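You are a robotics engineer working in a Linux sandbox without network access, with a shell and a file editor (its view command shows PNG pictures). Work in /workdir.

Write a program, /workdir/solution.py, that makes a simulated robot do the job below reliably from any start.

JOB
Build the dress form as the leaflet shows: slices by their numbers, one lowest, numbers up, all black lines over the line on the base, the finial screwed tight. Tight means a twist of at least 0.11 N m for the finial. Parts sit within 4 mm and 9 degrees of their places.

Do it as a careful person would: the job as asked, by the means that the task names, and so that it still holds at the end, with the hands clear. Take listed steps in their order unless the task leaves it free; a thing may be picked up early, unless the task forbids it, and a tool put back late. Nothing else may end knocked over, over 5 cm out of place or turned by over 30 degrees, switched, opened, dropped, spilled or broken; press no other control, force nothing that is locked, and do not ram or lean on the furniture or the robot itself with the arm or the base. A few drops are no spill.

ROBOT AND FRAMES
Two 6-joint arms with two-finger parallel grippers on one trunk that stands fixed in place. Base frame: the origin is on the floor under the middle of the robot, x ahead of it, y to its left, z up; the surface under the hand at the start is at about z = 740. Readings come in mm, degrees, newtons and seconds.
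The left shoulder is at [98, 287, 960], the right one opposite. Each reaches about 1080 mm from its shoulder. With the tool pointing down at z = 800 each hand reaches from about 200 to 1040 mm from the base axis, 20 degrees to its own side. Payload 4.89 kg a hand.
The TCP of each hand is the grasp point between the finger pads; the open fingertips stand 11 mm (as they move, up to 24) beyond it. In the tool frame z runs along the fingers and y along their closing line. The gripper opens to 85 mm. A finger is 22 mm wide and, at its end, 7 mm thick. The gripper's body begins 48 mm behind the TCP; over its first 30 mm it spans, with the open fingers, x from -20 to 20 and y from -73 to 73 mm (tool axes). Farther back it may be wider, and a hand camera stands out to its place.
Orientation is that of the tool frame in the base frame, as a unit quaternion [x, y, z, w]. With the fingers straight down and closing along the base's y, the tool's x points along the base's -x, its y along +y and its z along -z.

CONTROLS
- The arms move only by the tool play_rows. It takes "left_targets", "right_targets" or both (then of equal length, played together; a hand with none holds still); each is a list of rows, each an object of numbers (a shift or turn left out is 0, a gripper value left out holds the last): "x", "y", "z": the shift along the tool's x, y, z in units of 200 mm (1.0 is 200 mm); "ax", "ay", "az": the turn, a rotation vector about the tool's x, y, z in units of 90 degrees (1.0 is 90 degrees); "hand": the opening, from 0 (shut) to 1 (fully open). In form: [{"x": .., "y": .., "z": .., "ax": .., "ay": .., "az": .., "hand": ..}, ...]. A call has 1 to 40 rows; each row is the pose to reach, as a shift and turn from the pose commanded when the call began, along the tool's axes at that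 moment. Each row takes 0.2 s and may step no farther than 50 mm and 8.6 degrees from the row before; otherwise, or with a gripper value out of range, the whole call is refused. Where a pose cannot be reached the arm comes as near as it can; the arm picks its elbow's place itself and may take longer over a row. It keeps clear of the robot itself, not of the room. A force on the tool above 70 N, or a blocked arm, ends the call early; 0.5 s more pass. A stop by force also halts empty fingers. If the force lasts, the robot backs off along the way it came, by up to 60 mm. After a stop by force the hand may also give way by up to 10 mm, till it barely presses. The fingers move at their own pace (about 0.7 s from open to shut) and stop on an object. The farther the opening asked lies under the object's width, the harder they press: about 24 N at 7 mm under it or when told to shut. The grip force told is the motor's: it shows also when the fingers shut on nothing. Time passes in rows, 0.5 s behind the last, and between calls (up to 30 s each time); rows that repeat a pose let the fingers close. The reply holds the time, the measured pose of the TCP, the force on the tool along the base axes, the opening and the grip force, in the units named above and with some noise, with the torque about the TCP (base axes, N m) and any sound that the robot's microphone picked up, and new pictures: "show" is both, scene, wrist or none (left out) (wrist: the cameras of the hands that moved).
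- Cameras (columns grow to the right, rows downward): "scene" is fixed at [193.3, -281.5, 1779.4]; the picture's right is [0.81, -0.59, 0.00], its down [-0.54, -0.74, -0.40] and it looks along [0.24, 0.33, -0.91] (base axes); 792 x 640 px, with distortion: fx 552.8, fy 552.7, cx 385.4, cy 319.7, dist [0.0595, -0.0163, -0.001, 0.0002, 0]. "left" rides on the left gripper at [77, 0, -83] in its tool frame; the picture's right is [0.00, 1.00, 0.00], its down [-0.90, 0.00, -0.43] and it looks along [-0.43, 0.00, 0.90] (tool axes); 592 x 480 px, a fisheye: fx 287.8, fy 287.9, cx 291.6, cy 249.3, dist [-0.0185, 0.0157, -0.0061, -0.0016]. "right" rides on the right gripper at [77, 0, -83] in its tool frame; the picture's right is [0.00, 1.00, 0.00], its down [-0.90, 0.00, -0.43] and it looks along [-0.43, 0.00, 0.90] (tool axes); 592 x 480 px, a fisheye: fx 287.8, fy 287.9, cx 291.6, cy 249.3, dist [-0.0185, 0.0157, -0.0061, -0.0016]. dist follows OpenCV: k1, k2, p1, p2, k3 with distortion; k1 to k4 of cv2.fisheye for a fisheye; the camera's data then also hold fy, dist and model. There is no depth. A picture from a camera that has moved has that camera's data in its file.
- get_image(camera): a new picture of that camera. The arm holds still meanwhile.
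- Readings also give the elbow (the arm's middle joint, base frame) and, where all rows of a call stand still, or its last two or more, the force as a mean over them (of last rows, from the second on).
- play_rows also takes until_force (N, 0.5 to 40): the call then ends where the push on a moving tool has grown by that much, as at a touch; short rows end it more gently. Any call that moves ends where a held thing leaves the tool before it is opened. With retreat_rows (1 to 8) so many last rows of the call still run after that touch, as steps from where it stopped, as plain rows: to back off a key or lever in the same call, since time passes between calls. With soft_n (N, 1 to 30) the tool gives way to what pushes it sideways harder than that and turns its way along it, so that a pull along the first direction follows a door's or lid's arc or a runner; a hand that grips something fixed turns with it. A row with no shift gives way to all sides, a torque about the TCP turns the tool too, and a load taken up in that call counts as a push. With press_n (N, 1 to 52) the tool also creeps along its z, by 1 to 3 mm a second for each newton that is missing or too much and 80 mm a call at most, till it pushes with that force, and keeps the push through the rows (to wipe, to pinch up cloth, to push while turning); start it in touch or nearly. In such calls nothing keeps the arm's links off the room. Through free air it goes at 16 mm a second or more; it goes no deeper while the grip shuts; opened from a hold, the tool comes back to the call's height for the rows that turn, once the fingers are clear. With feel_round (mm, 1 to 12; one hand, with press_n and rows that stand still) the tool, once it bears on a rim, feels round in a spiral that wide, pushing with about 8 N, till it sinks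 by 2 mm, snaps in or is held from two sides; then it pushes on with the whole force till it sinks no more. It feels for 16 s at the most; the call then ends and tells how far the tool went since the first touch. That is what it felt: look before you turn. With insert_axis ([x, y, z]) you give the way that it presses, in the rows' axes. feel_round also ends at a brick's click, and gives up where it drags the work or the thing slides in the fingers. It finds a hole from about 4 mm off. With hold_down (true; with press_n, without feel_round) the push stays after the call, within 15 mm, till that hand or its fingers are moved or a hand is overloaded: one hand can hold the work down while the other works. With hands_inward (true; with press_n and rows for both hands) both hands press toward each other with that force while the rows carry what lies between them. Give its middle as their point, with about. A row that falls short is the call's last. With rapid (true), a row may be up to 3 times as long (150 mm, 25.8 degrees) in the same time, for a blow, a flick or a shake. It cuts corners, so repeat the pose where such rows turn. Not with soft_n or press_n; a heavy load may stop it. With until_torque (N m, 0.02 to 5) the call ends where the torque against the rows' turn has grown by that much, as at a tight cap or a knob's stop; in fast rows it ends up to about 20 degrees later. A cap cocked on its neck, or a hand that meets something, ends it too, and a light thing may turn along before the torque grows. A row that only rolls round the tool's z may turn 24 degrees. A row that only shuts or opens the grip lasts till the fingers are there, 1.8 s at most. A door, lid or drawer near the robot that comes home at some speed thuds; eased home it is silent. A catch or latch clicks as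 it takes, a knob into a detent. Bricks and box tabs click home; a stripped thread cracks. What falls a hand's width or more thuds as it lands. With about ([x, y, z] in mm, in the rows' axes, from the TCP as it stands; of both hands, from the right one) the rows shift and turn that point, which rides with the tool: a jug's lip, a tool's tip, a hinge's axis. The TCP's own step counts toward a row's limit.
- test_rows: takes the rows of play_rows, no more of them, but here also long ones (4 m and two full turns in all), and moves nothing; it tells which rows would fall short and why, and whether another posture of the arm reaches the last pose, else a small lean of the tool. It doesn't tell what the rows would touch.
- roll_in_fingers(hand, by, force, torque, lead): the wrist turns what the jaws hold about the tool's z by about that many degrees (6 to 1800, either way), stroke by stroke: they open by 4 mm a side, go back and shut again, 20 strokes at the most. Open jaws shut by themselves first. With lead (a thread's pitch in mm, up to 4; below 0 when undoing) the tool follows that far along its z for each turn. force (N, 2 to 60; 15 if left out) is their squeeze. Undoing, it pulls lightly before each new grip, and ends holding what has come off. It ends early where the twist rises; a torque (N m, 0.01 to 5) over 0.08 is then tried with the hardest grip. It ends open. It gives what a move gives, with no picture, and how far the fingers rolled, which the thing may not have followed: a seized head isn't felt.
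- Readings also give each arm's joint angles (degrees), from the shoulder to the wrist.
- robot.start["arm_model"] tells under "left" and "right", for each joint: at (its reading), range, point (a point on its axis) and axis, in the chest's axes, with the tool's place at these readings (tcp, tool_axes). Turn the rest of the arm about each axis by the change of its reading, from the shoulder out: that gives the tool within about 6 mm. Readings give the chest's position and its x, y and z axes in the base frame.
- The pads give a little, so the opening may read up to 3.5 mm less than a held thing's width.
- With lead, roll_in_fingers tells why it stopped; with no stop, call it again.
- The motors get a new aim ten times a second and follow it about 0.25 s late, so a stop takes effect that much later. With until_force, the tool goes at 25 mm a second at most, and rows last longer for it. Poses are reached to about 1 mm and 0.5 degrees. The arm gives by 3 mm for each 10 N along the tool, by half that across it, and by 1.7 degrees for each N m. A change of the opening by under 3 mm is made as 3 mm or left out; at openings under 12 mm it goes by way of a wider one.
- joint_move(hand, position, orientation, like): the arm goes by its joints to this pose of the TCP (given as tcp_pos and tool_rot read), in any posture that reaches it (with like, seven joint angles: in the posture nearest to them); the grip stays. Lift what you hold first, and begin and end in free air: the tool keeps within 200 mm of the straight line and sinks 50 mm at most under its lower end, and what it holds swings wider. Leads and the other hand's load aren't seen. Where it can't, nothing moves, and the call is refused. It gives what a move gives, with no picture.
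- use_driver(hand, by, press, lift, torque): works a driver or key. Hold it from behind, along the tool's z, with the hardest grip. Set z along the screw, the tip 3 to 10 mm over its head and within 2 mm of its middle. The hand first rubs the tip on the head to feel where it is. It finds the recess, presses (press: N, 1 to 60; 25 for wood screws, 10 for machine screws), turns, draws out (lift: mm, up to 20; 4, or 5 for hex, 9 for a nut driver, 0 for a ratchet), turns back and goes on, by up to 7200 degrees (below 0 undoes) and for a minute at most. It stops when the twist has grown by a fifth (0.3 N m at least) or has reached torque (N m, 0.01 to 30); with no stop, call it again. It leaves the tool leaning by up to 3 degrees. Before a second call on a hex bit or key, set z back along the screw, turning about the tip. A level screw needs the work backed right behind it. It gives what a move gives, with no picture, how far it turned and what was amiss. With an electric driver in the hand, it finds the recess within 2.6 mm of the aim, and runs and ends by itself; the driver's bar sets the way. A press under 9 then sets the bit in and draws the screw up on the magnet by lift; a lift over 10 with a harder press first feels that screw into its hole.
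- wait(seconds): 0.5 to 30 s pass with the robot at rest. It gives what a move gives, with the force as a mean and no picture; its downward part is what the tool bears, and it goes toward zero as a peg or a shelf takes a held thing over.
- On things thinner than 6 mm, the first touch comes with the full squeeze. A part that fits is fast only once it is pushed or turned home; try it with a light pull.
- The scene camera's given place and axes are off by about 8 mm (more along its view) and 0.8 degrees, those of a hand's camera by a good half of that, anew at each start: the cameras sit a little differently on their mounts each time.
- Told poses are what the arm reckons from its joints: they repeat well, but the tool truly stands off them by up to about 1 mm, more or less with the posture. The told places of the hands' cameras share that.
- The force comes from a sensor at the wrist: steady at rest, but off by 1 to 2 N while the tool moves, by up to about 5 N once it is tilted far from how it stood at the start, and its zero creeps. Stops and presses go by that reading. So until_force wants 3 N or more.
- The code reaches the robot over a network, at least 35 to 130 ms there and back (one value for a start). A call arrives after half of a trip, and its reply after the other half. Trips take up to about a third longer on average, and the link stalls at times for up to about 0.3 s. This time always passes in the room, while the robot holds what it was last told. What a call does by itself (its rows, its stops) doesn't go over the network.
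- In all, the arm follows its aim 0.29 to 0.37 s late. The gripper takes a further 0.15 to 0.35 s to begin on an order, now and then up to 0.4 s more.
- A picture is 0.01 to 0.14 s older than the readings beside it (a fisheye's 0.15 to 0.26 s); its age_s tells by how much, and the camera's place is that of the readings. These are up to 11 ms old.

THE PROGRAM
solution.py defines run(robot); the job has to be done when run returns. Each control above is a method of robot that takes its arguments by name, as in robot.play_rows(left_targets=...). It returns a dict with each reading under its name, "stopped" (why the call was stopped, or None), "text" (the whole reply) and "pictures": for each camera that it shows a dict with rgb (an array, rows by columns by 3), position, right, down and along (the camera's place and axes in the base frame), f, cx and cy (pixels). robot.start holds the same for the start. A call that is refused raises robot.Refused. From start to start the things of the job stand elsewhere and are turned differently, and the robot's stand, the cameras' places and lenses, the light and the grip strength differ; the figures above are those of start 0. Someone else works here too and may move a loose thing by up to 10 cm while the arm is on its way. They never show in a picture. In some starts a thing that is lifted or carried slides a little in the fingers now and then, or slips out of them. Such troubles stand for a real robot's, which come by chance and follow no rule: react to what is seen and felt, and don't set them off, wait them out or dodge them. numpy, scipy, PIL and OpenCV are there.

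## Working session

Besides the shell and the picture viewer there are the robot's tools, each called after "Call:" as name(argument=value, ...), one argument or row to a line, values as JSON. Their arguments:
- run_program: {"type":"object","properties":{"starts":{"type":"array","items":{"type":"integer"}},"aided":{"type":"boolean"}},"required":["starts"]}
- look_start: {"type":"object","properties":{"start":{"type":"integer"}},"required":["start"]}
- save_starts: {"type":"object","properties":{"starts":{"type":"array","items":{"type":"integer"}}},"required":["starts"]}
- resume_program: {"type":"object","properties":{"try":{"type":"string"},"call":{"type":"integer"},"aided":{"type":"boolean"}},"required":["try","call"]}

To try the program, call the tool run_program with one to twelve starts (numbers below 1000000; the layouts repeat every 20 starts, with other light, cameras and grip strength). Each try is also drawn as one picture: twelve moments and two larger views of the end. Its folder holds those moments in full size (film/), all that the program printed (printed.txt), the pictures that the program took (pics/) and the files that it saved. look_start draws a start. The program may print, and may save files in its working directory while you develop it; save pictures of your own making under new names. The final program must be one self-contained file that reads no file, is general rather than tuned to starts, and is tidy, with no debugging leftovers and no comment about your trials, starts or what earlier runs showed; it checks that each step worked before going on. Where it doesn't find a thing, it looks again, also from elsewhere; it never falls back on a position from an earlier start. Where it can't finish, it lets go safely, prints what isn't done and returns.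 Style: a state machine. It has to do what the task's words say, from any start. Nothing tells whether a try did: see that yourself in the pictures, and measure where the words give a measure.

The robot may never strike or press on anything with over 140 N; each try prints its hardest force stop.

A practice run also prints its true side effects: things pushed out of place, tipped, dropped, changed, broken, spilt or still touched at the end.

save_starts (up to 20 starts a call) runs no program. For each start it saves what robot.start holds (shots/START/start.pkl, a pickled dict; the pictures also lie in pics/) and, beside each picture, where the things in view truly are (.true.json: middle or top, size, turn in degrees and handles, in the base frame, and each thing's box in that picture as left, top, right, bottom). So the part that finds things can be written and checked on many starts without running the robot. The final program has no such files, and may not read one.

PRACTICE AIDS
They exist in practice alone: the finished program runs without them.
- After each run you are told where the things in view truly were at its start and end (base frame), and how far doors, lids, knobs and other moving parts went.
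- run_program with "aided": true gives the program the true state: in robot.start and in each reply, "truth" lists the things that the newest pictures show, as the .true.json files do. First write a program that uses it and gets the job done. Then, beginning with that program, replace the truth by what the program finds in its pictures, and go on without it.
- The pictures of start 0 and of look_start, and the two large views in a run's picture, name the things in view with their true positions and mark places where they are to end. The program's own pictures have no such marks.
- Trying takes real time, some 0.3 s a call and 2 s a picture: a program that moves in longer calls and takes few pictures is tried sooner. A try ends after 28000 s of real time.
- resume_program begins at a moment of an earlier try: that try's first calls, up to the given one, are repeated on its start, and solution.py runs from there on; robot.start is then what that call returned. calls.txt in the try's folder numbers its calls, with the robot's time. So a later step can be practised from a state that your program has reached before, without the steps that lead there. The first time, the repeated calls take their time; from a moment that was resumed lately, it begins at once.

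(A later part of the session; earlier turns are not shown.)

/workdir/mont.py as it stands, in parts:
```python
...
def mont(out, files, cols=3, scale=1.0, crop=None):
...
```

Call:
run_program(
  starts=[300,301,304,309,312,313,315,318,319,302,306,317],
  aided=false,
)

```text
start 300: the program ran to its end; ended at 1250 s after 578 calls; force stops 0; side effects: none; picture: runs/033_start300/film.png
truly, at the start (base frame, mm): dress form base middle [508.0, 43.0, 875.0], turned 11.0 degrees; stem ball middle [383.0, -166.0, 762.0], turned 92.0 degrees; pin dish middle [617.0, 302.0, 751.0], turned -160.0 degrees; stem column middle [425.0, 190.0, 765.0], turned 7.0 degrees; hip plate middle [492.0, -144.0, 752.0], turned 82.0 degrees; body slice middle [456.0, -354.0, 754.0], turned -44.0 degrees; body slice middle [315.0, 314.0, 754.0], turned -165.0 degrees; body slice middle [337.0, -82.0, 752.0], turned 90.0 degrees; body slice middle [407.0, 415.0, 754.0], turned -98.0 degrees; body slice middle [511.0, 264.0, 754.0], turned 31.0 degrees; body slice middle [305.0, -384.0, 754.0], turned -74.0 degrees; body slice middle [309.0, 405.0, 754.0], turned 127.0 degrees; body slice middle [397.0, -234.0, 754.0], turned -93.0 degrees; body slice middle [402.0, 315.0, 754.0], turned -91.0 degrees; body slice middle [318.0, -239.0, 754.0], turned -84.0 degrees; body slice middle [501.0, 429.0, 754.0], turned -180.0 degrees
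truly, at the end (base frame, mm): dress form base middle [508.0, 42.0, 875.0], turned 10.0 degrees; pin dish middle [507.0, 42.0, 794.0], turned -169.0 degrees; stem column middle [507.0, 42.0, 808.0], turned 83.0 degrees; hip plate middle [508.0, 43.0, 830.0], turned 8.0 degrees; body slice middle [507.0, 44.0, 841.0], turned 10.0 degrees; body slice middle [507.0, 45.0, 853.0], turned 10.0 degrees; body slice middle [507.0, 45.0, 864.0], turned 9.0 degrees; body slice middle [507.0, 43.0, 876.0], turned 10.0 degrees; body slice middle [508.0, 42.0, 888.0], turned 9.0 degrees; body slice middle [508.0, 42.0, 900.0], turned 10.0 degrees; body slice middle [508.0, 41.0, 912.0], turned 10.0 degrees; body slice middle [508.0, 39.0, 924.0], turned 10.0 degrees; body slice middle [508.0, 39.0, 936.0], turned 10.0 degrees; body slice middle [508.0, 39.0, 948.0], turned 10.0 degrees; body slice middle [508.0, 41.0, 960.0], turned 10.0 degrees; body slice middle [507.0, 43.0, 972.0], turned 10.0 degrees
The dress form is built.

start 301: the program ran to its end; ended at 1496 s after 765 calls; force stops 0; side effects: none; picture: runs/033_start301/film.png
truly, at the start (base frame, mm): dress form base middle [493.0, -96.0, 875.0], turned -58.0 degrees; stem ball middle [395.0, -305.0, 762.0], turned -135.0 degrees; pin dish middle [521.0, 180.0, 754.0], turned 32.0 degrees; stem column middle [554.0, 279.0, 765.0], turned -148.0 degrees; hip plate middle [478.0, -233.0, 750.0], turned -179.0 degrees; body slice middle [436.0, -511.0, 754.0], turned 8.0 degrees; body slice middle [290.0, 150.0, 754.0], turned -85.0 degrees; body slice middle [316.0, -239.0, 752.0], turned 74.0 degrees; body slice middle [380.0, 259.0, 754.0], turned -96.0 degrees; body slice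 middle [460.0, 87.0, 754.0], turned 23.0 degrees; body slice middle [309.0, -514.0, 754.0], turned -148.0 degrees; body slice middle [302.0, 273.0, 754.0], turned -172.0 degrees; body slice middle [431.0, -424.0, 754.0], turned -115.0 degrees; body slice middle [378.0, 159.0, 754.0], turned -89.0 degrees; body slice middle [319.0, -400.0, 754.0], turned -83.0 degrees; body slice middle [454.0, 319.0, 752.0], turned -66.0 degrees
truly, at the end (base frame, mm): dress form base middle [493.0, -96.0, 875.0], turned -60.0 degrees; stem ball middle [492.0, -96.0, 774.0], turned -172.0 degrees; pin dish middle [493.0, -96.0, 794.0], turned 74.0 degrees; stem column middle [493.0, -97.0, 808.0], turned -149.0 degrees; hip plate middle [494.0, -96.0, 830.0], turned -62.0 degrees; body slice middle [495.0, -95.0, 841.0], turned -60.0 degrees; body slice middle [495.0, -95.0, 853.0], turned -60.0 degrees; body slice middle [495.0, -95.0, 864.0], turned -60.0 degrees; body slice middle [495.0, -96.0, 876.0], turned -60.0 degrees; body slice middle [493.0, -96.0, 888.0], turned -60.0 degrees; body slice middle [493.0, -96.0, 900.0], turned -61.0 degrees; body slice middle [493.0, -96.0, 912.0], turned -59.0 degrees; body slice middle [490.0, -97.0, 924.0], turned -59.0 degrees; body slice middle [490.0, -98.0, 936.0], turned -59.0 degrees; body slice middle [490.0, -98.0, 948.0], turned -60.0 degrees; body slice middle [493.0, -96.0, 960.0], turned -59.0 degrees
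Lost from the fingers: plate.
Lost from the fingers: slice 4.
Lost from the fingers: slice 11.
The dress form is built.

start 304: the program ran to its end; ended at 1329 s after 688 calls; force stops 0; side effects: none; picture: runs/033_start304/film.png
truly, at the start (base frame, mm): dress form base middle [464.0, -147.0, 875.0], turned -15.0 degrees; stem ball middle [443.0, -568.0, 762.0], turned 35.0 degrees; pin dish middle [503.0, 117.0, 754.0], turned -138.0 degrees; stem column middle [524.0, 11.0, 765.0], turned -15.0 degrees; hip plate middle [482.0, -316.0, 752.0], turned 4.0 degrees; body slice middle [356.0, -566.0, 754.0], turned -142.0 degrees; body slice middle [279.0, 115.0, 754.0], turned -86.0 degrees; body slice middle [246.0, -300.0, 754.0], turned 110.0 degrees; body slice middle [357.0, 215.0, 754.0], turned -98.0 degrees; body slice middle [435.0, 15.0, 754.0], turned -94.0 degrees; body slice middle [256.0, -514.0, 754.0], turned -167.0 degrees; body slice middle [277.0, 243.0, 754.0], turned -171.0 degrees; body slice middle [397.0, -454.0, 754.0], turned 158.0 degrees; body slice middle [387.0, 111.0, 754.0], turned -72.0 degrees; body slice middle [269.0, -421.0, 754.0], turned 95.0 degrees; body slice middle [487.0, 265.0, 753.0], turned -39.0 degrees
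truly, at the end (base frame, mm): dress form base middle [464.0, -147.0, 875.0], turned -16.0 degrees; pin dish middle [464.0, -148.0, 794.0], turned -100.0 degrees; stem column middle [464.0, -147.0, 808.0], turned -25.0 degrees; hip plate middle [464.0, -147.0, 830.0], turned -16.0 degrees; body slice middle [465.0, -145.0, 841.0], turned -16.0 degrees; body slice middle [465.0, -145.0, 853.0], turned -16.0 degrees; body slice middle [465.0, -145.0, 864.0], turned -15.0 degrees; body slice middle [464.0, -147.0, 876.0], turned -15.0 degrees; body slice middle [465.0, -147.0, 888.0], turned -16.0 degrees; body slice middle [464.0, -148.0, 900.0], turned -16.0 degrees; body slice middle [464.0, -148.0, 912.0], turned -16.0 degrees; body slice middle [463.0, -151.0, 924.0], turned -16.0 degrees; body slice middle [463.0, -151.0, 936.0], turned -14.0 degrees; body slice middle [463.0, -151.0, 948.0], turned -16.0 degrees; body slice middle [464.0, -149.0, 960.0], turned -16.0 degrees; body slice middle [464.0, -147.0, 972.0], turned -16.0 degrees
Lost from the fingers: slice 4.
Lost from the fingers: neck.
The dress form is built.

start 309: the program ran to its end; ended at 1227 s after 586 calls; force stops 0; side effects: none; picture: runs/033_start309/film.png
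truly, at the start (base frame, mm): dress form base middle [670.0, -77.0, 875.0], turned 91.0 degrees; stem ball middle [574.0, -195.0, 762.0], turned 57.0 degrees; pin dish middle [738.0, 285.0, 754.0], turned 27.0 degrees; stem column middle [570.0, 80.0, 765.0], turned 177.0 degrees; hip plate middle [645.0, -271.0, 752.0], turned 17.0 degrees; body slice middle [580.0, -448.0, 754.0], turned -105.0 degrees; body slice middle [475.0, 207.0, 754.0], turned -81.0 degrees; body slice middle [481.0, -239.0, 754.0], turned -95.0 degrees; body slice middle [575.0, 369.0, 753.0], turned -71.0 degrees; body slice middle [632.0, 133.0, 754.0], turned -156.0 degrees; body slice middle [483.0, -484.0, 754.0], turned -12.0 degrees; body slice middle [460.0, 320.0, 754.0], turned 79.0 degrees; body slice middle [554.0, -339.0, 754.0], turned -96.0 degrees; body slice middle [547.0, 213.0, 754.0], turned -86.0 degrees; body slice middle [466.0, -417.0, 754.0], turned -178.0 degrees; body slice middle [674.0, 373.0, 754.0], turned -16.0 degrees
truly, at the end (base frame, mm): dress form base middle [670.0, -77.0, 875.0], turned 91.0 degrees; stem ball middle [670.0, -78.0, 774.0], turned 14.0 degrees; pin dish middle [670.0, -76.0, 794.0], turned 31.0 degrees; stem column middle [670.0, -77.0, 808.0], turned 96.0 degrees; hip plate middle [670.0, -77.0, 830.0], turned 92.0 degrees; body slice middle [668.0, -77.0, 841.0], turned 91.0 degrees; body slice middle [668.0, -77.0, 853.0], turned 91.0 degrees; body slice middle [668.0, -77.0, 864.0], turned 90.0 degrees; body slice middle [669.0, -77.0, 876.0], turned 91.0 degrees; body slice middle [670.0, -77.0, 888.0], turned 91.0 degrees; body slice middle [671.0, -77.0, 900.0], turned 91.0 degrees; body slice middle [671.0, -77.0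, 912.0], turned 90.0 degrees; body slice middle [673.0, -76.0, 924.0], turned 91.0 degrees; body slice middle [674.0, -77.0, 936.0], turned 91.0 degrees; body slice middle [674.0, -77.0, 948.0], turned 90.0 degrees; body slice middle [671.0, -77.0, 960.0], turned 90.0 degrees
The dress form is built.

start 312: the program ran to its end; ended at 1238 s after 577 calls; force stops 0; side effects: none; picture: runs/033_start312/film.png
truly, at the start (base frame, mm): dress form base middle [531.0, -79.0, 875.0], turned 95.0 degrees; stem ball middle [603.0, -276.0, 762.0], turned 82.0 degrees; pin dish middle [617.0, 293.0, 754.0], turned 9.0 degrees; stem column middle [659.0, 96.0, 761.0], turned -64.0 degrees; hip plate middle [556.0, -195.0, 752.0], turned 96.0 degrees; body slice middle [458.0, -425.0, 754.0], turned -88.0 degrees; body slice middle [374.0, 213.0, 754.0], turned -88.0 degrees; body slice middle [382.0, -186.0, 754.0], turned 93.0 degrees; body slice middle [458.0, 359.0, 753.0], turned -61.0 degrees; body slice middle [550.0, 80.0, 754.0], turned -140.0 degrees; body slice middle [349.0, -439.0, 754.0], turned -103.0 degrees; body slice middle [374.0, 313.0, 754.0], turned -91.0 degrees; body slice middle [454.0, -253.0, 754.0], turned -81.0 degrees; body slice middle [447.0, 210.0, 754.0], turned -93.0 degrees; body slice middle [373.0, -325.0, 754.0], turned -87.0 degrees; body slice middle [532.0, 307.0, 754.0], turned -93.0 degrees
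truly, at the end (base frame, mm): dress form base middle [532.0, -79.0, 875.0], turned 95.0 degrees; pin dish middle [531.0, -79.0, 794.0], turned 19.0 degrees; stem column middle [531.0, -78.0, 808.0], turned -11.0 degrees; hip plate middle [532.0, -79.0, 830.0], turned 95.0 degrees; body slice middle [530.0, -79.0, 841.0], turned 95.0 degrees; body slice middle [530.0, -79.0, 853.0], turned 95.0 degrees; body slice middle [530.0, -79.0, 864.0], turned 95.0 degrees; body slice middle [531.0, -79.0, 876.0], turned 94.0 degrees; body slice middle [532.0, -79.0, 888.0], turned 95.0 degrees; body slice middle [533.0, -79.0, 900.0], turned 95.0 degrees; body slice middle [533.0, -78.0, 912.0], turned 95.0 degrees; body slice middle [535.0, -79.0, 924.0], turned 94.0 degrees; body slice middle [536.0, -79.0, 936.0], turned 95.0 degrees; body slice middle [536.0, -79.0, 948.0], turned 95.0 degrees; body slice middle [533.0, -78.0, 960.0], turned 95.0 degrees; body slice middle [531.0, -78.0, 972.0], turned 95.0 degrees
The dress form is built.

start 313: the program ran to its end; ended at 1176 s after 595 calls; force stops 0; side effects: none; picture: runs/033_start313/film.png
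truly, at the start (base frame, mm): dress form base middle [677.0, -21.0, 875.0], turned -98.0 degrees; stem ball middle [654.0, -454.0, 762.0], turned 139.0 degrees; pin dish middle [638.0, 232.0, 754.0], turned -98.0 degrees; stem column middle [584.0, 153.0, 765.0], turned 50.0 degrees; hip plate middle [640.0, -178.0, 752.0], turned 125.0 degrees; body slice middle [558.0, -425.0, 754.0], turned -88.0 degrees; body slice middle [483.0, 244.0, 754.0], turned -91.0 degrees; body slice middle [488.0, -219.0, 754.0], turned 76.0 degrees; body slice middle [559.0, 341.0, 754.0], turned -65.0 degrees; body slice middle [664.0, 142.0, 754.0], turned 105.0 degrees; body slice middle [476.0, -425.0, 754.0], turned -87.0 degrees; body slice middle [468.0, 336.0, 754.0], turned -90.0 degrees; body slice middle [553.0, -324.0, 754.0], turned -96.0 degrees; body slice middle [556.0, 238.0, 754.0], turned -96.0 degrees; body slice middle [452.0, -349.0, 754.0], turned -164.0 degrees; body slice middle [670.0, 358.0, 754.0], turned 3.0 degrees
truly, at the end (base frame, mm): dress form base middle [677.0, -21.0, 875.0], turned -98.0 degrees; stem ball middle [677.0, -21.0, 774.0], turned 69.0 degrees; pin dish middle [678.0, -21.0, 794.0], turned -78.0 degrees; stem column middle [677.0, -20.0, 808.0], turned 155.0 degrees; hip plate middle [677.0, -21.0, 830.0], turned -99.0 degrees; body slice middle [679.0, -21.0, 841.0], turned -98.0 degrees; body slice middle [680.0, -21.0, 853.0], turned -99.0 degrees; body slice middle [679.0, -21.0, 864.0], turned -98.0 degrees; body slice middle [678.0, -21.0, 876.0], turned -98.0 degrees; body slice middle [677.0, -21.0, 888.0], turned -98.0 degrees; body slice middle [676.0, -20.0, 900.0], turned -99.0 degrees; body slice middle [676.0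, -21.0, 912.0], turned -98.0 degrees; body slice middle [674.0, -20.0, 924.0], turned -98.0 degrees; body slice middle [674.0, -20.0, 936.0], turned -98.0 degrees; body slice middle [673.0, -21.0, 948.0], turned -98.0 degrees; body slice middle [676.0, -20.0, 960.0], turned -99.0 degrees
The dress form is built.

start 315: the program ran to its end; ended at 1262 s after 634 calls; force stops 0; side effects: none; picture: runs/033_start315/film.png
truly, at the start (base frame, mm): dress form base middle [458.0, -28.0, 875.0], turned 72.0 degrees; stem ball middle [385.0, -176.0, 756.0], turned 54.0 degrees; pin dish middle [615.0, 201.0, 751.0], turned -152.0 degrees; stem column middle [404.0, 146.0, 765.0], turned 133.0 degrees; hip plate middle [504.0, -277.0, 752.0], turned 107.0 degrees; body slice middle [410.0, -481.0, 754.0], turned -112.0 degrees; body slice middle [329.0, 215.0, 754.0], turned -86.0 degrees; body slice middle [309.0, -225.0, 754.0], turned -112.0 degrees; body slice middle [405.0, 347.0, 754.0], turned -99.0 degrees; body slice middle [495.0, 101.0, 754.0], turned -138.0 degrees; body slice middle [303.0, -437.0, 754.0], turned 45.0 degrees; body slice middle [306.0, 302.0, 754.0], turned 170.0 degrees; body slice middle [400.0, -343.0, 754.0], turned -96.0 degrees; body slice middle [402.0, 215.0, 754.0], turned -91.0 degrees; body slice middle [301.0, -342.0, 754.0], turned 130.0 degrees; body slice middle [519.0, 308.0, 754.0], turned 162.0 degrees
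truly, at the end (base frame, mm): dress form base middle [458.0, -29.0, 875.0], turned 73.0 degrees; stem ball middle [458.0, -28.0, 774.0], turned 111.0 degrees; pin dish middle [458.0, -29.0, 794.0], turned -160.0 degrees; stem column middle [459.0, -28.0, 808.0], turned 81.0 degrees; hip plate middle [458.0, -29.0, 830.0], turned 73.0 degrees; body slice middle [456.0, -28.0, 841.0], turned 73.0 degrees; body slice middle [456.0, -28.0, 853.0], turned 73.0 degrees; body slice middle [456.0, -28.0, 864.0], turned 73.0 degrees; body slice middle [457.0, -28.0, 876.0], turned 73.0 degrees; body slice middle [458.0, -28.0, 888.0], turned 73.0 degrees; body slice middle [459.0, -29.0, 900.0], turned 73.0 degrees; body slice middle [459.0, -29.0, 912.0], turned 73.0 degrees; body slice middle [461.0, -29.0, 924.0], turned 73.0 degrees; body slice middle [462.0, -30.0, 936.0], turned 73.0 degrees; body slice middle [461.0, -29.0, 948.0], turned 73.0 degrees; body slice middle [459.0, -29.0, 960.0], turned 74.0 degrees
Lost from the fingers: slice 11.
The dress form is built.

start 318: the program ran to its end; ended at 1170 s after 554 calls; force stops 0; side effects: none; picture: runs/033_start318/film.png
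truly, at the start (base frame, mm): dress form base middle [436.0, -52.0, 875.0], turned -94.0 degrees; stem ball middle [356.0, -225.0, 762.0], turned -94.0 degrees; pin dish middle [435.0, 209.0, 754.0], turned -101.0 degrees; stem column middle [518.0, 167.0, 765.0], turned 148.0 degrees; hip plate middle [442.0, -191.0, 752.0], turned -100.0 degrees; body slice middle [396.0, -479.0, 752.0], turned -153.0 degrees; body slice middle [265.0, 249.0, 754.0], turned 90.0 degrees; body slice middle [279.0, -225.0, 754.0], turned -96.0 degrees; body slice middle [370.0, 319.0, 754.0], turned -106.0 degrees; body slice middle [415.0, 71.0, 754.0], turned 175.0 degrees; body slice middle [284.0, -457.0, 754.0], turned -122.0 degrees; body slice middle [289.0, 351.0, 754.0], turned 89.0 degrees; body slice middle [352.0, -325.0, 754.0], turned -96.0 degrees; body slice middle [352.0, 220.0, 754.0], turned -99.0 degrees; body slice middle [273.0, -325.0, 754.0], turned -87.0 degrees; body slice middle [488.0, 342.0, 754.0], turned -70.0 degrees
truly, at the end (base frame, mm): dress form base middle [436.0, -52.0, 875.0], turned -94.0 degrees; pin dish middle [437.0, -52.0, 794.0], turned -95.0 degrees; stem column middle [437.0, -52.0, 808.0], turned 156.0 degrees; hip plate middle [436.0, -52.0, 830.0], turned -95.0 degrees; body slice middle [438.0, -52.0, 841.0], turned -94.0 degrees; body slice middle [438.0, -52.0, 853.0], turned -95.0 degrees; body slice middle [438.0, -52.0, 864.0], turned -94.0 degrees; body slice middle [438.0, -52.0, 876.0], turned -95.0 degrees; body slice middle [437.0, -52.0, 888.0], turned -95.0 degrees; body slice middle [436.0, -52.0, 900.0], turned -94.0 degrees; body slice middle [436.0, -52.0, 912.0], turned -95.0 degrees; body slice middle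 [433.0, -52.0, 924.0], turned -95.0 degrees; body slice middle [433.0, -51.0, 936.0], turned -94.0 degrees; body slice middle [433.0, -51.0, 948.0], turned -94.0 degrees; body slice middle [436.0, -52.0, 960.0], turned -95.0 degrees; body slice middle [437.0, -52.0, 972.0], turned -95.0 degrees
Lost from the fingers: ball.
The dress form is built.

start 319: the program ran to its end; ended at 1176 s after 569 calls; force stops 0; side effects: none; picture: runs/033_start319/film.png
truly, at the start (base frame, mm): dress form base middle [479.0, -56.0, 875.0], turned 120.0 degrees; stem ball middle [483.0, -241.0, 762.0], turned 8.0 degrees; pin dish middle [531.0, 233.0, 754.0], turned 111.0 degrees; stem column middle [561.0, 100.0, 765.0], turned -36.0 degrees; hip plate middle [469.0, -464.0, 752.0], turned 85.0 degrees; body slice middle [363.0, -482.0, 754.0], turned 84.0 degrees; body slice middle [336.0, 220.0, 754.0], turned -83.0 degrees; body slice middle [325.0, -243.0, 754.0], turned -96.0 degrees; body slice middle [404.0, 349.0, 754.0], turned -11.0 degrees; body slice middle [443.0, 88.0, 754.0], turned 31.0 degrees; body slice middle [286.0, -472.0, 754.0], turned -118.0 degrees; body slice middle [297.0, 327.0, 754.0], turned 166.0 degrees; body slice middle [398.0, -343.0, 754.0], turned -96.0 degrees; body slice middle [409.0, 224.0, 754.0], turned -88.0 degrees; body slice middle [319.0, -343.0, 754.0], turned -87.0 degrees; body slice middle [510.0, 374.0, 754.0], turned -154.0 degrees
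truly, at the end (base frame, mm): dress form base middle [479.0, -56.0, 875.0], turned 120.0 degrees; stem ball middle [479.0, -56.0, 774.0], turned 12.0 degrees; pin dish middle [480.0, -56.0, 794.0], turned 132.0 degrees; stem column middle [479.0, -56.0, 808.0], turned -60.0 degrees; hip plate middle [479.0, -56.0, 830.0], turned -60.0 degrees; body slice middle [477.0, -56.0, 841.0], turned 120.0 degrees; body slice middle [477.0, -57.0, 853.0], turned 120.0 degrees; body slice middle [477.0, -57.0, 864.0], turned 119.0 degrees; body slice middle [478.0, -56.0, 876.0], turned 120.0 degrees; body slice middle [479.0, -55.0, 888.0], turned 120.0 degrees; body slice middle [480.0, -55.0, 900.0], turned 120.0 degrees; body slice middle [480.0, -55.0, 912.0], turned 120.0 degrees; body slice middle [482.0, -54.0, 924.0], turned 120.0 degrees; body slice middle [482.0, -53.0, 936.0], turned 120.0 degrees; body slice middle [482.0, -54.0, 948.0], turned 121.0 degrees; body slice middle [480.0, -55.0, 960.0], turned 120.0 degrees
The dress form is built.

start 302: the program ran to its end; ended at 1326 s after 636 calls; force stops 0; side effects: none; picture: runs/033_start302/film.png
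truly, at the start (base frame, mm): dress form base middle [437.0, -11.0, 875.0], turned -89.0 degrees; stem ball middle [453.0, -227.0, 762.0], turned 115.0 degrees; pin dish middle [446.0, 261.0, 754.0], turned 140.0 degrees; stem column middle [363.0, 177.0, 765.0], turned -85.0 degrees; hip plate middle [449.0, -139.0, 752.0], turned -55.0 degrees; body slice middle [415.0, -432.0, 753.0], turned 79.0 degrees; body slice middle [271.0, 271.0, 754.0], turned -87.0 degrees; body slice middle [286.0, -152.0, 754.0], turned -154.0 degrees; body slice middle [372.0, 406.0, 754.0], turned 90.0 degrees; body slice middle [407.0, 110.0, 751.0], turned 45.0 degrees; body slice middle [272.0, -380.0, 754.0], turned -168.0 degrees; body slice middle [274.0, 402.0, 754.0], turned -111.0 degrees; body slice middle [361.0, -279.0, 754.0], turned -95.0 degrees; body slice middle [343.0, 270.0, 754.0], turned -92.0 degrees; body slice middle [282.0, -282.0, 754.0], turned -85.0 degrees; body slice middle [470.0, 375.0, 754.0], turned 148.0 degrees
truly, at the end (base frame, mm): dress form base middle [437.0, -11.0, 875.0], turned -90.0 degrees; stem ball middle [437.0, -11.0, 774.0], turned 130.0 degrees; pin dish middle [437.0, -11.0, 794.0], turned -156.0 degrees; stem column middle [437.0, -11.0, 808.0], turned -21.0 degrees; hip plate middle [437.0, -11.0, 830.0], turned -90.0 degrees; body slice middle [439.0, -11.0, 841.0], turned -90.0 degrees; body slice middle [439.0, -11.0, 853.0], turned -90.0 degrees; body slice middle [439.0, -11.0, 864.0], turned -90.0 degrees; body slice middle [438.0, -11.0, 876.0], turned -90.0 degrees; body slice middle [437.0, -11.0, 888.0], turned -90.0 degrees; body slice middle [436.0, -11.0, 900.0], turned -89.0 degrees; body slice middle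 [436.0, -11.0, 912.0], turned -90.0 degrees; body slice middle [433.0, -11.0, 924.0], turned -90.0 degrees; body slice middle [433.0, -11.0, 936.0], turned -90.0 degrees; body slice middle [433.0, -11.0, 948.0], turned -90.0 degrees; body slice middle [436.0, -11.0, 960.0], turned -90.0 degrees
Lost from the fingers: neck.
The dress form is built.

start 306: the program ran to its end; ended at 1740 s after 839 calls; force stops 0; side effects: none; picture: runs/033_start306/film.png
truly, at the start (base frame, mm): dress form base middle [716.0, -64.0, 875.0], turned 56.0 degrees; stem ball middle [743.0, -211.0, 762.0], turned 21.0 degrees; pin dish middle [821.0, 227.0, 754.0], turned -30.0 degrees; stem column middle [634.0, 104.0, 765.0], turned -105.0 degrees; hip plate middle [715.0, -273.0, 752.0], turned 178.0 degrees; body slice middle [644.0, -447.0, 754.0], turned -90.0 degrees; body slice middle [564.0, 241.0, 754.0], turned -105.0 degrees; body slice middle [571.0, -245.0, 754.0], turned -97.0 degrees; body slice middle [653.0, 362.0, 754.0], turned -145.0 degrees; body slice middle [730.0, 122.0, 754.0], turned -96.0 degrees; body slice middle [541.0, -471.0, 754.0], turned -65.0 degrees; body slice middle [576.0, 326.0, 754.0], turned -90.0 degrees; body slice middle [655.0, -362.0, 754.0], turned -3.0 degrees; body slice middle [650.0, 224.0, 754.0], turned -93.0 degrees; body slice middle [562.0, -345.0, 754.0], turned -89.0 degrees; body slice middle [750.0, 328.0, 754.0], turned -121.0 degrees
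truly, at the end (base frame, mm): dress form base middle [716.0, -64.0, 875.0], turned 56.0 degrees; stem ball middle [716.0, -64.0, 774.0], turned 22.0 degrees; pin dish middle [717.0, -64.0, 794.0], turned -26.0 degrees; stem column middle [716.0, -64.0, 808.0], turned -47.0 degrees; hip plate middle [716.0, -65.0, 830.0], turned 58.0 degrees; body slice middle [714.0, -63.0, 841.0], turned 57.0 degrees; body slice middle [714.0, -63.0, 853.0], turned 57.0 degrees; body slice middle [714.0, -63.0, 864.0], turned 56.0 degrees; body slice middle [715.0, -63.0, 876.0], turned 56.0 degrees; body slice middle [716.0, -64.0, 888.0], turned 55.0 degrees; body slice middle [717.0, -65.0, 900.0], turned 57.0 degrees; body slice middle [717.0, -65.0, 912.0], turned 57.0 degrees; body slice middle [719.0, -66.0, 924.0], turned 56.0 degrees; body slice middle [719.0, -66.0, 936.0], turned 57.0 degrees; body slice middle [719.0, -67.0, 948.0], turned 57.0 degrees; body slice middle [717.0, -65.0, 960.0], turned 56.0 degrees
Lost from the fingers: slice 5.
The dress form is built.

start 317: the program ran to its end; ended at 1347 s after 650 calls; force stops 0; side effects: none; picture: runs/033_start317/film.png
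truly, at the start (base frame, mm): dress form base middle [679.0, -19.0, 875.0], turned -9.0 degrees; stem ball middle [689.0, -149.0, 762.0], turned 153.0 degrees; pin dish middle [807.0, 272.0, 754.0], turned -153.0 degrees; stem column middle [618.0, 107.0, 765.0], turned -59.0 degrees; hip plate middle [711.0, -383.0, 752.0], turned 11.0 degrees; body slice middle [608.0, -375.0, 754.0], turned -88.0 degrees; body slice middle [547.0, 242.0, 754.0], turned -83.0 degrees; body slice middle [523.0, -126.0, 753.0], turned 142.0 degrees; body slice middle [612.0, 402.0, 752.0], turned 146.0 degrees; body slice middle [669.0, 162.0, 754.0], turned 80.0 degrees; body slice middle [502.0, -374.0, 754.0], turned 136.0 degrees; body slice middle [538.0, 341.0, 754.0], turned -86.0 degrees; body slice middle [602.0, -275.0, 754.0], turned -96.0 degrees; body slice middle [619.0, 245.0, 754.0], turned -88.0 degrees; body slice middle [514.0, -278.0, 754.0], turned 127.0 degrees; body slice middle [703.0, 381.0, 754.0], turned -68.0 degrees
truly, at the end (base frame, mm): dress form base middle [679.0, -20.0, 875.0], turned -10.0 degrees; stem ball middle [678.0, -19.0, 774.0], turned 164.0 degrees; pin dish middle [679.0, -19.0, 794.0], turned -146.0 degrees; stem column middle [679.0, -20.0, 808.0], turned 17.0 degrees; hip plate middle [679.0, -19.0, 830.0], turned 169.0 degrees; body slice middle [679.0, -17.0, 841.0], turned -10.0 degrees; body slice middle [679.0, -18.0, 853.0], turned -9.0 degrees; body slice middle [679.0, -17.0, 864.0], turned -10.0 degrees; body slice middle [679.0, -19.0, 876.0], turned -10.0 degrees; body slice middle [679.0, -19.0, 888.0], turned -9.0 degrees; body slice middle [679.0, -20.0, 900.0], turned -9.0 degrees; body slice middle [678.0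, -21.0, 912.0], turned -9.0 degrees; body slice middle [678.0, -23.0, 924.0], turned -9.0 degrees; body slice middle [678.0, -23.0, 936.0], turned -10.0 degrees; body slice middle [678.0, -23.0, 948.0], turned -9.0 degrees; body slice middle [679.0, -21.0, 960.0], turned -10.0 degrees
The dress form is built.
```

```bash
cd /workdir; ls runs/033_start300 runs/033_start300/film; for d in runs/033_*; do echo $d $(ls $d/film 2>/dev/null | wc -l) $(ls $d/pics 2>/dev/null | wc -l); done; tail -15 runs/033_start300/calls.txt
```

```text
runs/033_start300:
calls.txt
film
film.png
pics
printed.txt
solution.py

runs/033_start300/film:
00_0s.png
01_34s.png
02_91s.png
03_144s.png
04_205s.png
05_298s.png
06_370s.png
07_512s.png
08_700s.png
09_867s.png
10_1014s.png
11_1250s.png
runs/033_start300 12 218
runs/033_start301 12 290
runs/033_start302 12 230
runs/033_start304 12 248
runs/033_start306 12 312
runs/033_start309 12 208
runs/033_start312 12 212
runs/033_start313 12 220
runs/033_start315 12 230
runs/033_start317 12 222
runs/033_start318 12 210
runs/033_start319 12 210
564 1227.3 s roll_in_fingers
565 1229.0 s play_rows
566 1230.7 s play_rows
567 1232.3 s play_rows
568 1233.5 s play_rows
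569 1233.7 s test_rows
570 1238.3 s play_rows
571 1238.5 s test_rows
572 1242.6 s play_rows
573 1242.7 s get_image
574 1242.9 s test_rows
575 1245.5 s play_rows
576 1245.5 s get_image
577 1245.8 s test_rows
578 1249.6 s play_rows
```

View /workdir/runs/033_start300/film.png

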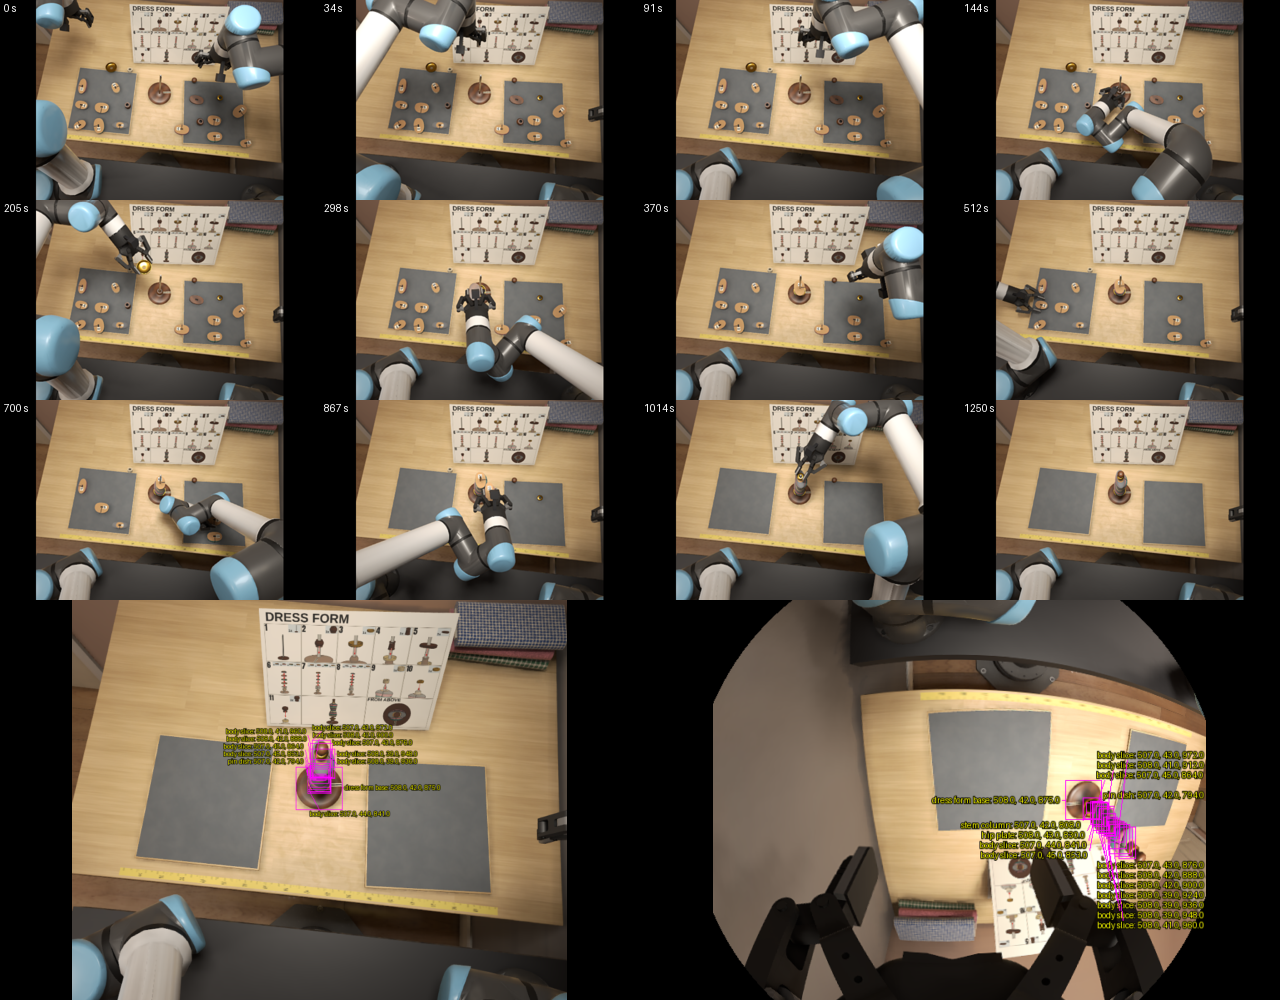

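```bash
cd /workdir && ls runs/033_start300/pics | tail -6; cat runs/033_start300/pics/$(ls runs/033_start300/pics | grep json | tail -1); cat mont.py | head -40
```

```text
609_right.json
609_right.png
627_right.json
627_right.png
630_right.json
630_right.png
{"position": [609.1, -78.1, 1138.8], "right": [0.7674, 0.6412, -0.003], "down": [0.4384, -0.5282, -0.7272], "along": [-0.4679, 0.5567, -0.6865], "f": 287.8, "cx": 291.6, "cy": 249.3, "fy": 287.9, "dist": [-0.0185, 0.0157, -0.0061, -0.0016], "model": "fisheye", "age_s": 0.217}import sys, cv2, numpy as np
def mont(out, files, cols=3, scale=1.0, crop=None):
    ims=[]
    for f in files:
        im=cv2.imread(f) if isinstance(f,str) else f
        if crop: im=im[crop[1]:crop[3],crop[0]:crop[2]]
        if scale!=1: im=cv2.resize(im,None,fx=scale,fy=scale,interpolation=cv2.INTER_CUBIC if scale>1 else cv2.INTER_AREA)
        im=im.copy()
        if isinstance(f,str): cv2.putText(im,f.split('/')[-1][:-4],(4,im.shape[0]-6),0,0.5,(0,255,255),1)
        ims.append(im)
    h=max(i.shape[0] for i in ims); w=max(i.shape[1] for i in ims)
    rows=(len(ims)+cols-1)//cols
    M=np.zeros((rows*h,cols*w,3),np.uint8)
    for k,i in enumerate(ims): M[k//cols*h:k//cols*h+i.shape[0],k%cols*w:k%cols*w+i.shape[1]]=i
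    cv2.imwrite(out,M)
if __name__=='__main__':
    import argparse
    a=argparse.ArgumentParser(); a.add_argument('out'); a.add_argument('files',nargs='+'); a.add_argument('-c',type=int,default=3); a.add_argument('-s',type=float,default=1); a.add_argument('--crop',type=int,nargs=4)
    a=a.parse_args(); mont(a.out,a.files,a.c,a.s,a.crop)
```

```bash
cd /workdir && cat > endviews.py <<'EOF'
import sys, glob, cv2, numpy as np
from mont import mont
run=sys.argv[1]
a=[];b=[];c=[]
for d in sorted(glob.glob(f'runs/{run}_*')):
    ps=sorted(glob.glob(d+'/pics/*.png'), key=lambda p:int(p.split('/')[-1].split('_')[0]))
    for L,p in ((a,ps[-1]),(b,ps[-2])):
        im=cv2.imread(p)[170:400,220:370]
        im=cv2.resize(im,None,fx=2.2,fy=2.2,interpolation=cv2.INTER_CUBIC)
        cv2.putText(im,d[-3:],(4,20),0,0.7,(0,255,255),2); L.append(im)
    f=sorted(glob.glob(d+'/film/*.png'))[-1]
    im=cv2.imread(f); im=cv2.resize(im,(495,400),interpolation=cv2.INTER_AREA); cv2.putText(im,d[-3:],(4,20),0,0.7,(0,255,255),2); c.append(im)
mont(f'tmp/end_a_{run}.png',a,6); mont(f'tmp/end_b_{run}.png',b,6); mont(f'tmp/end_c_{run}.png',c,4)
EOF
python3 endviews.py 033
```

```text
(no output)
```

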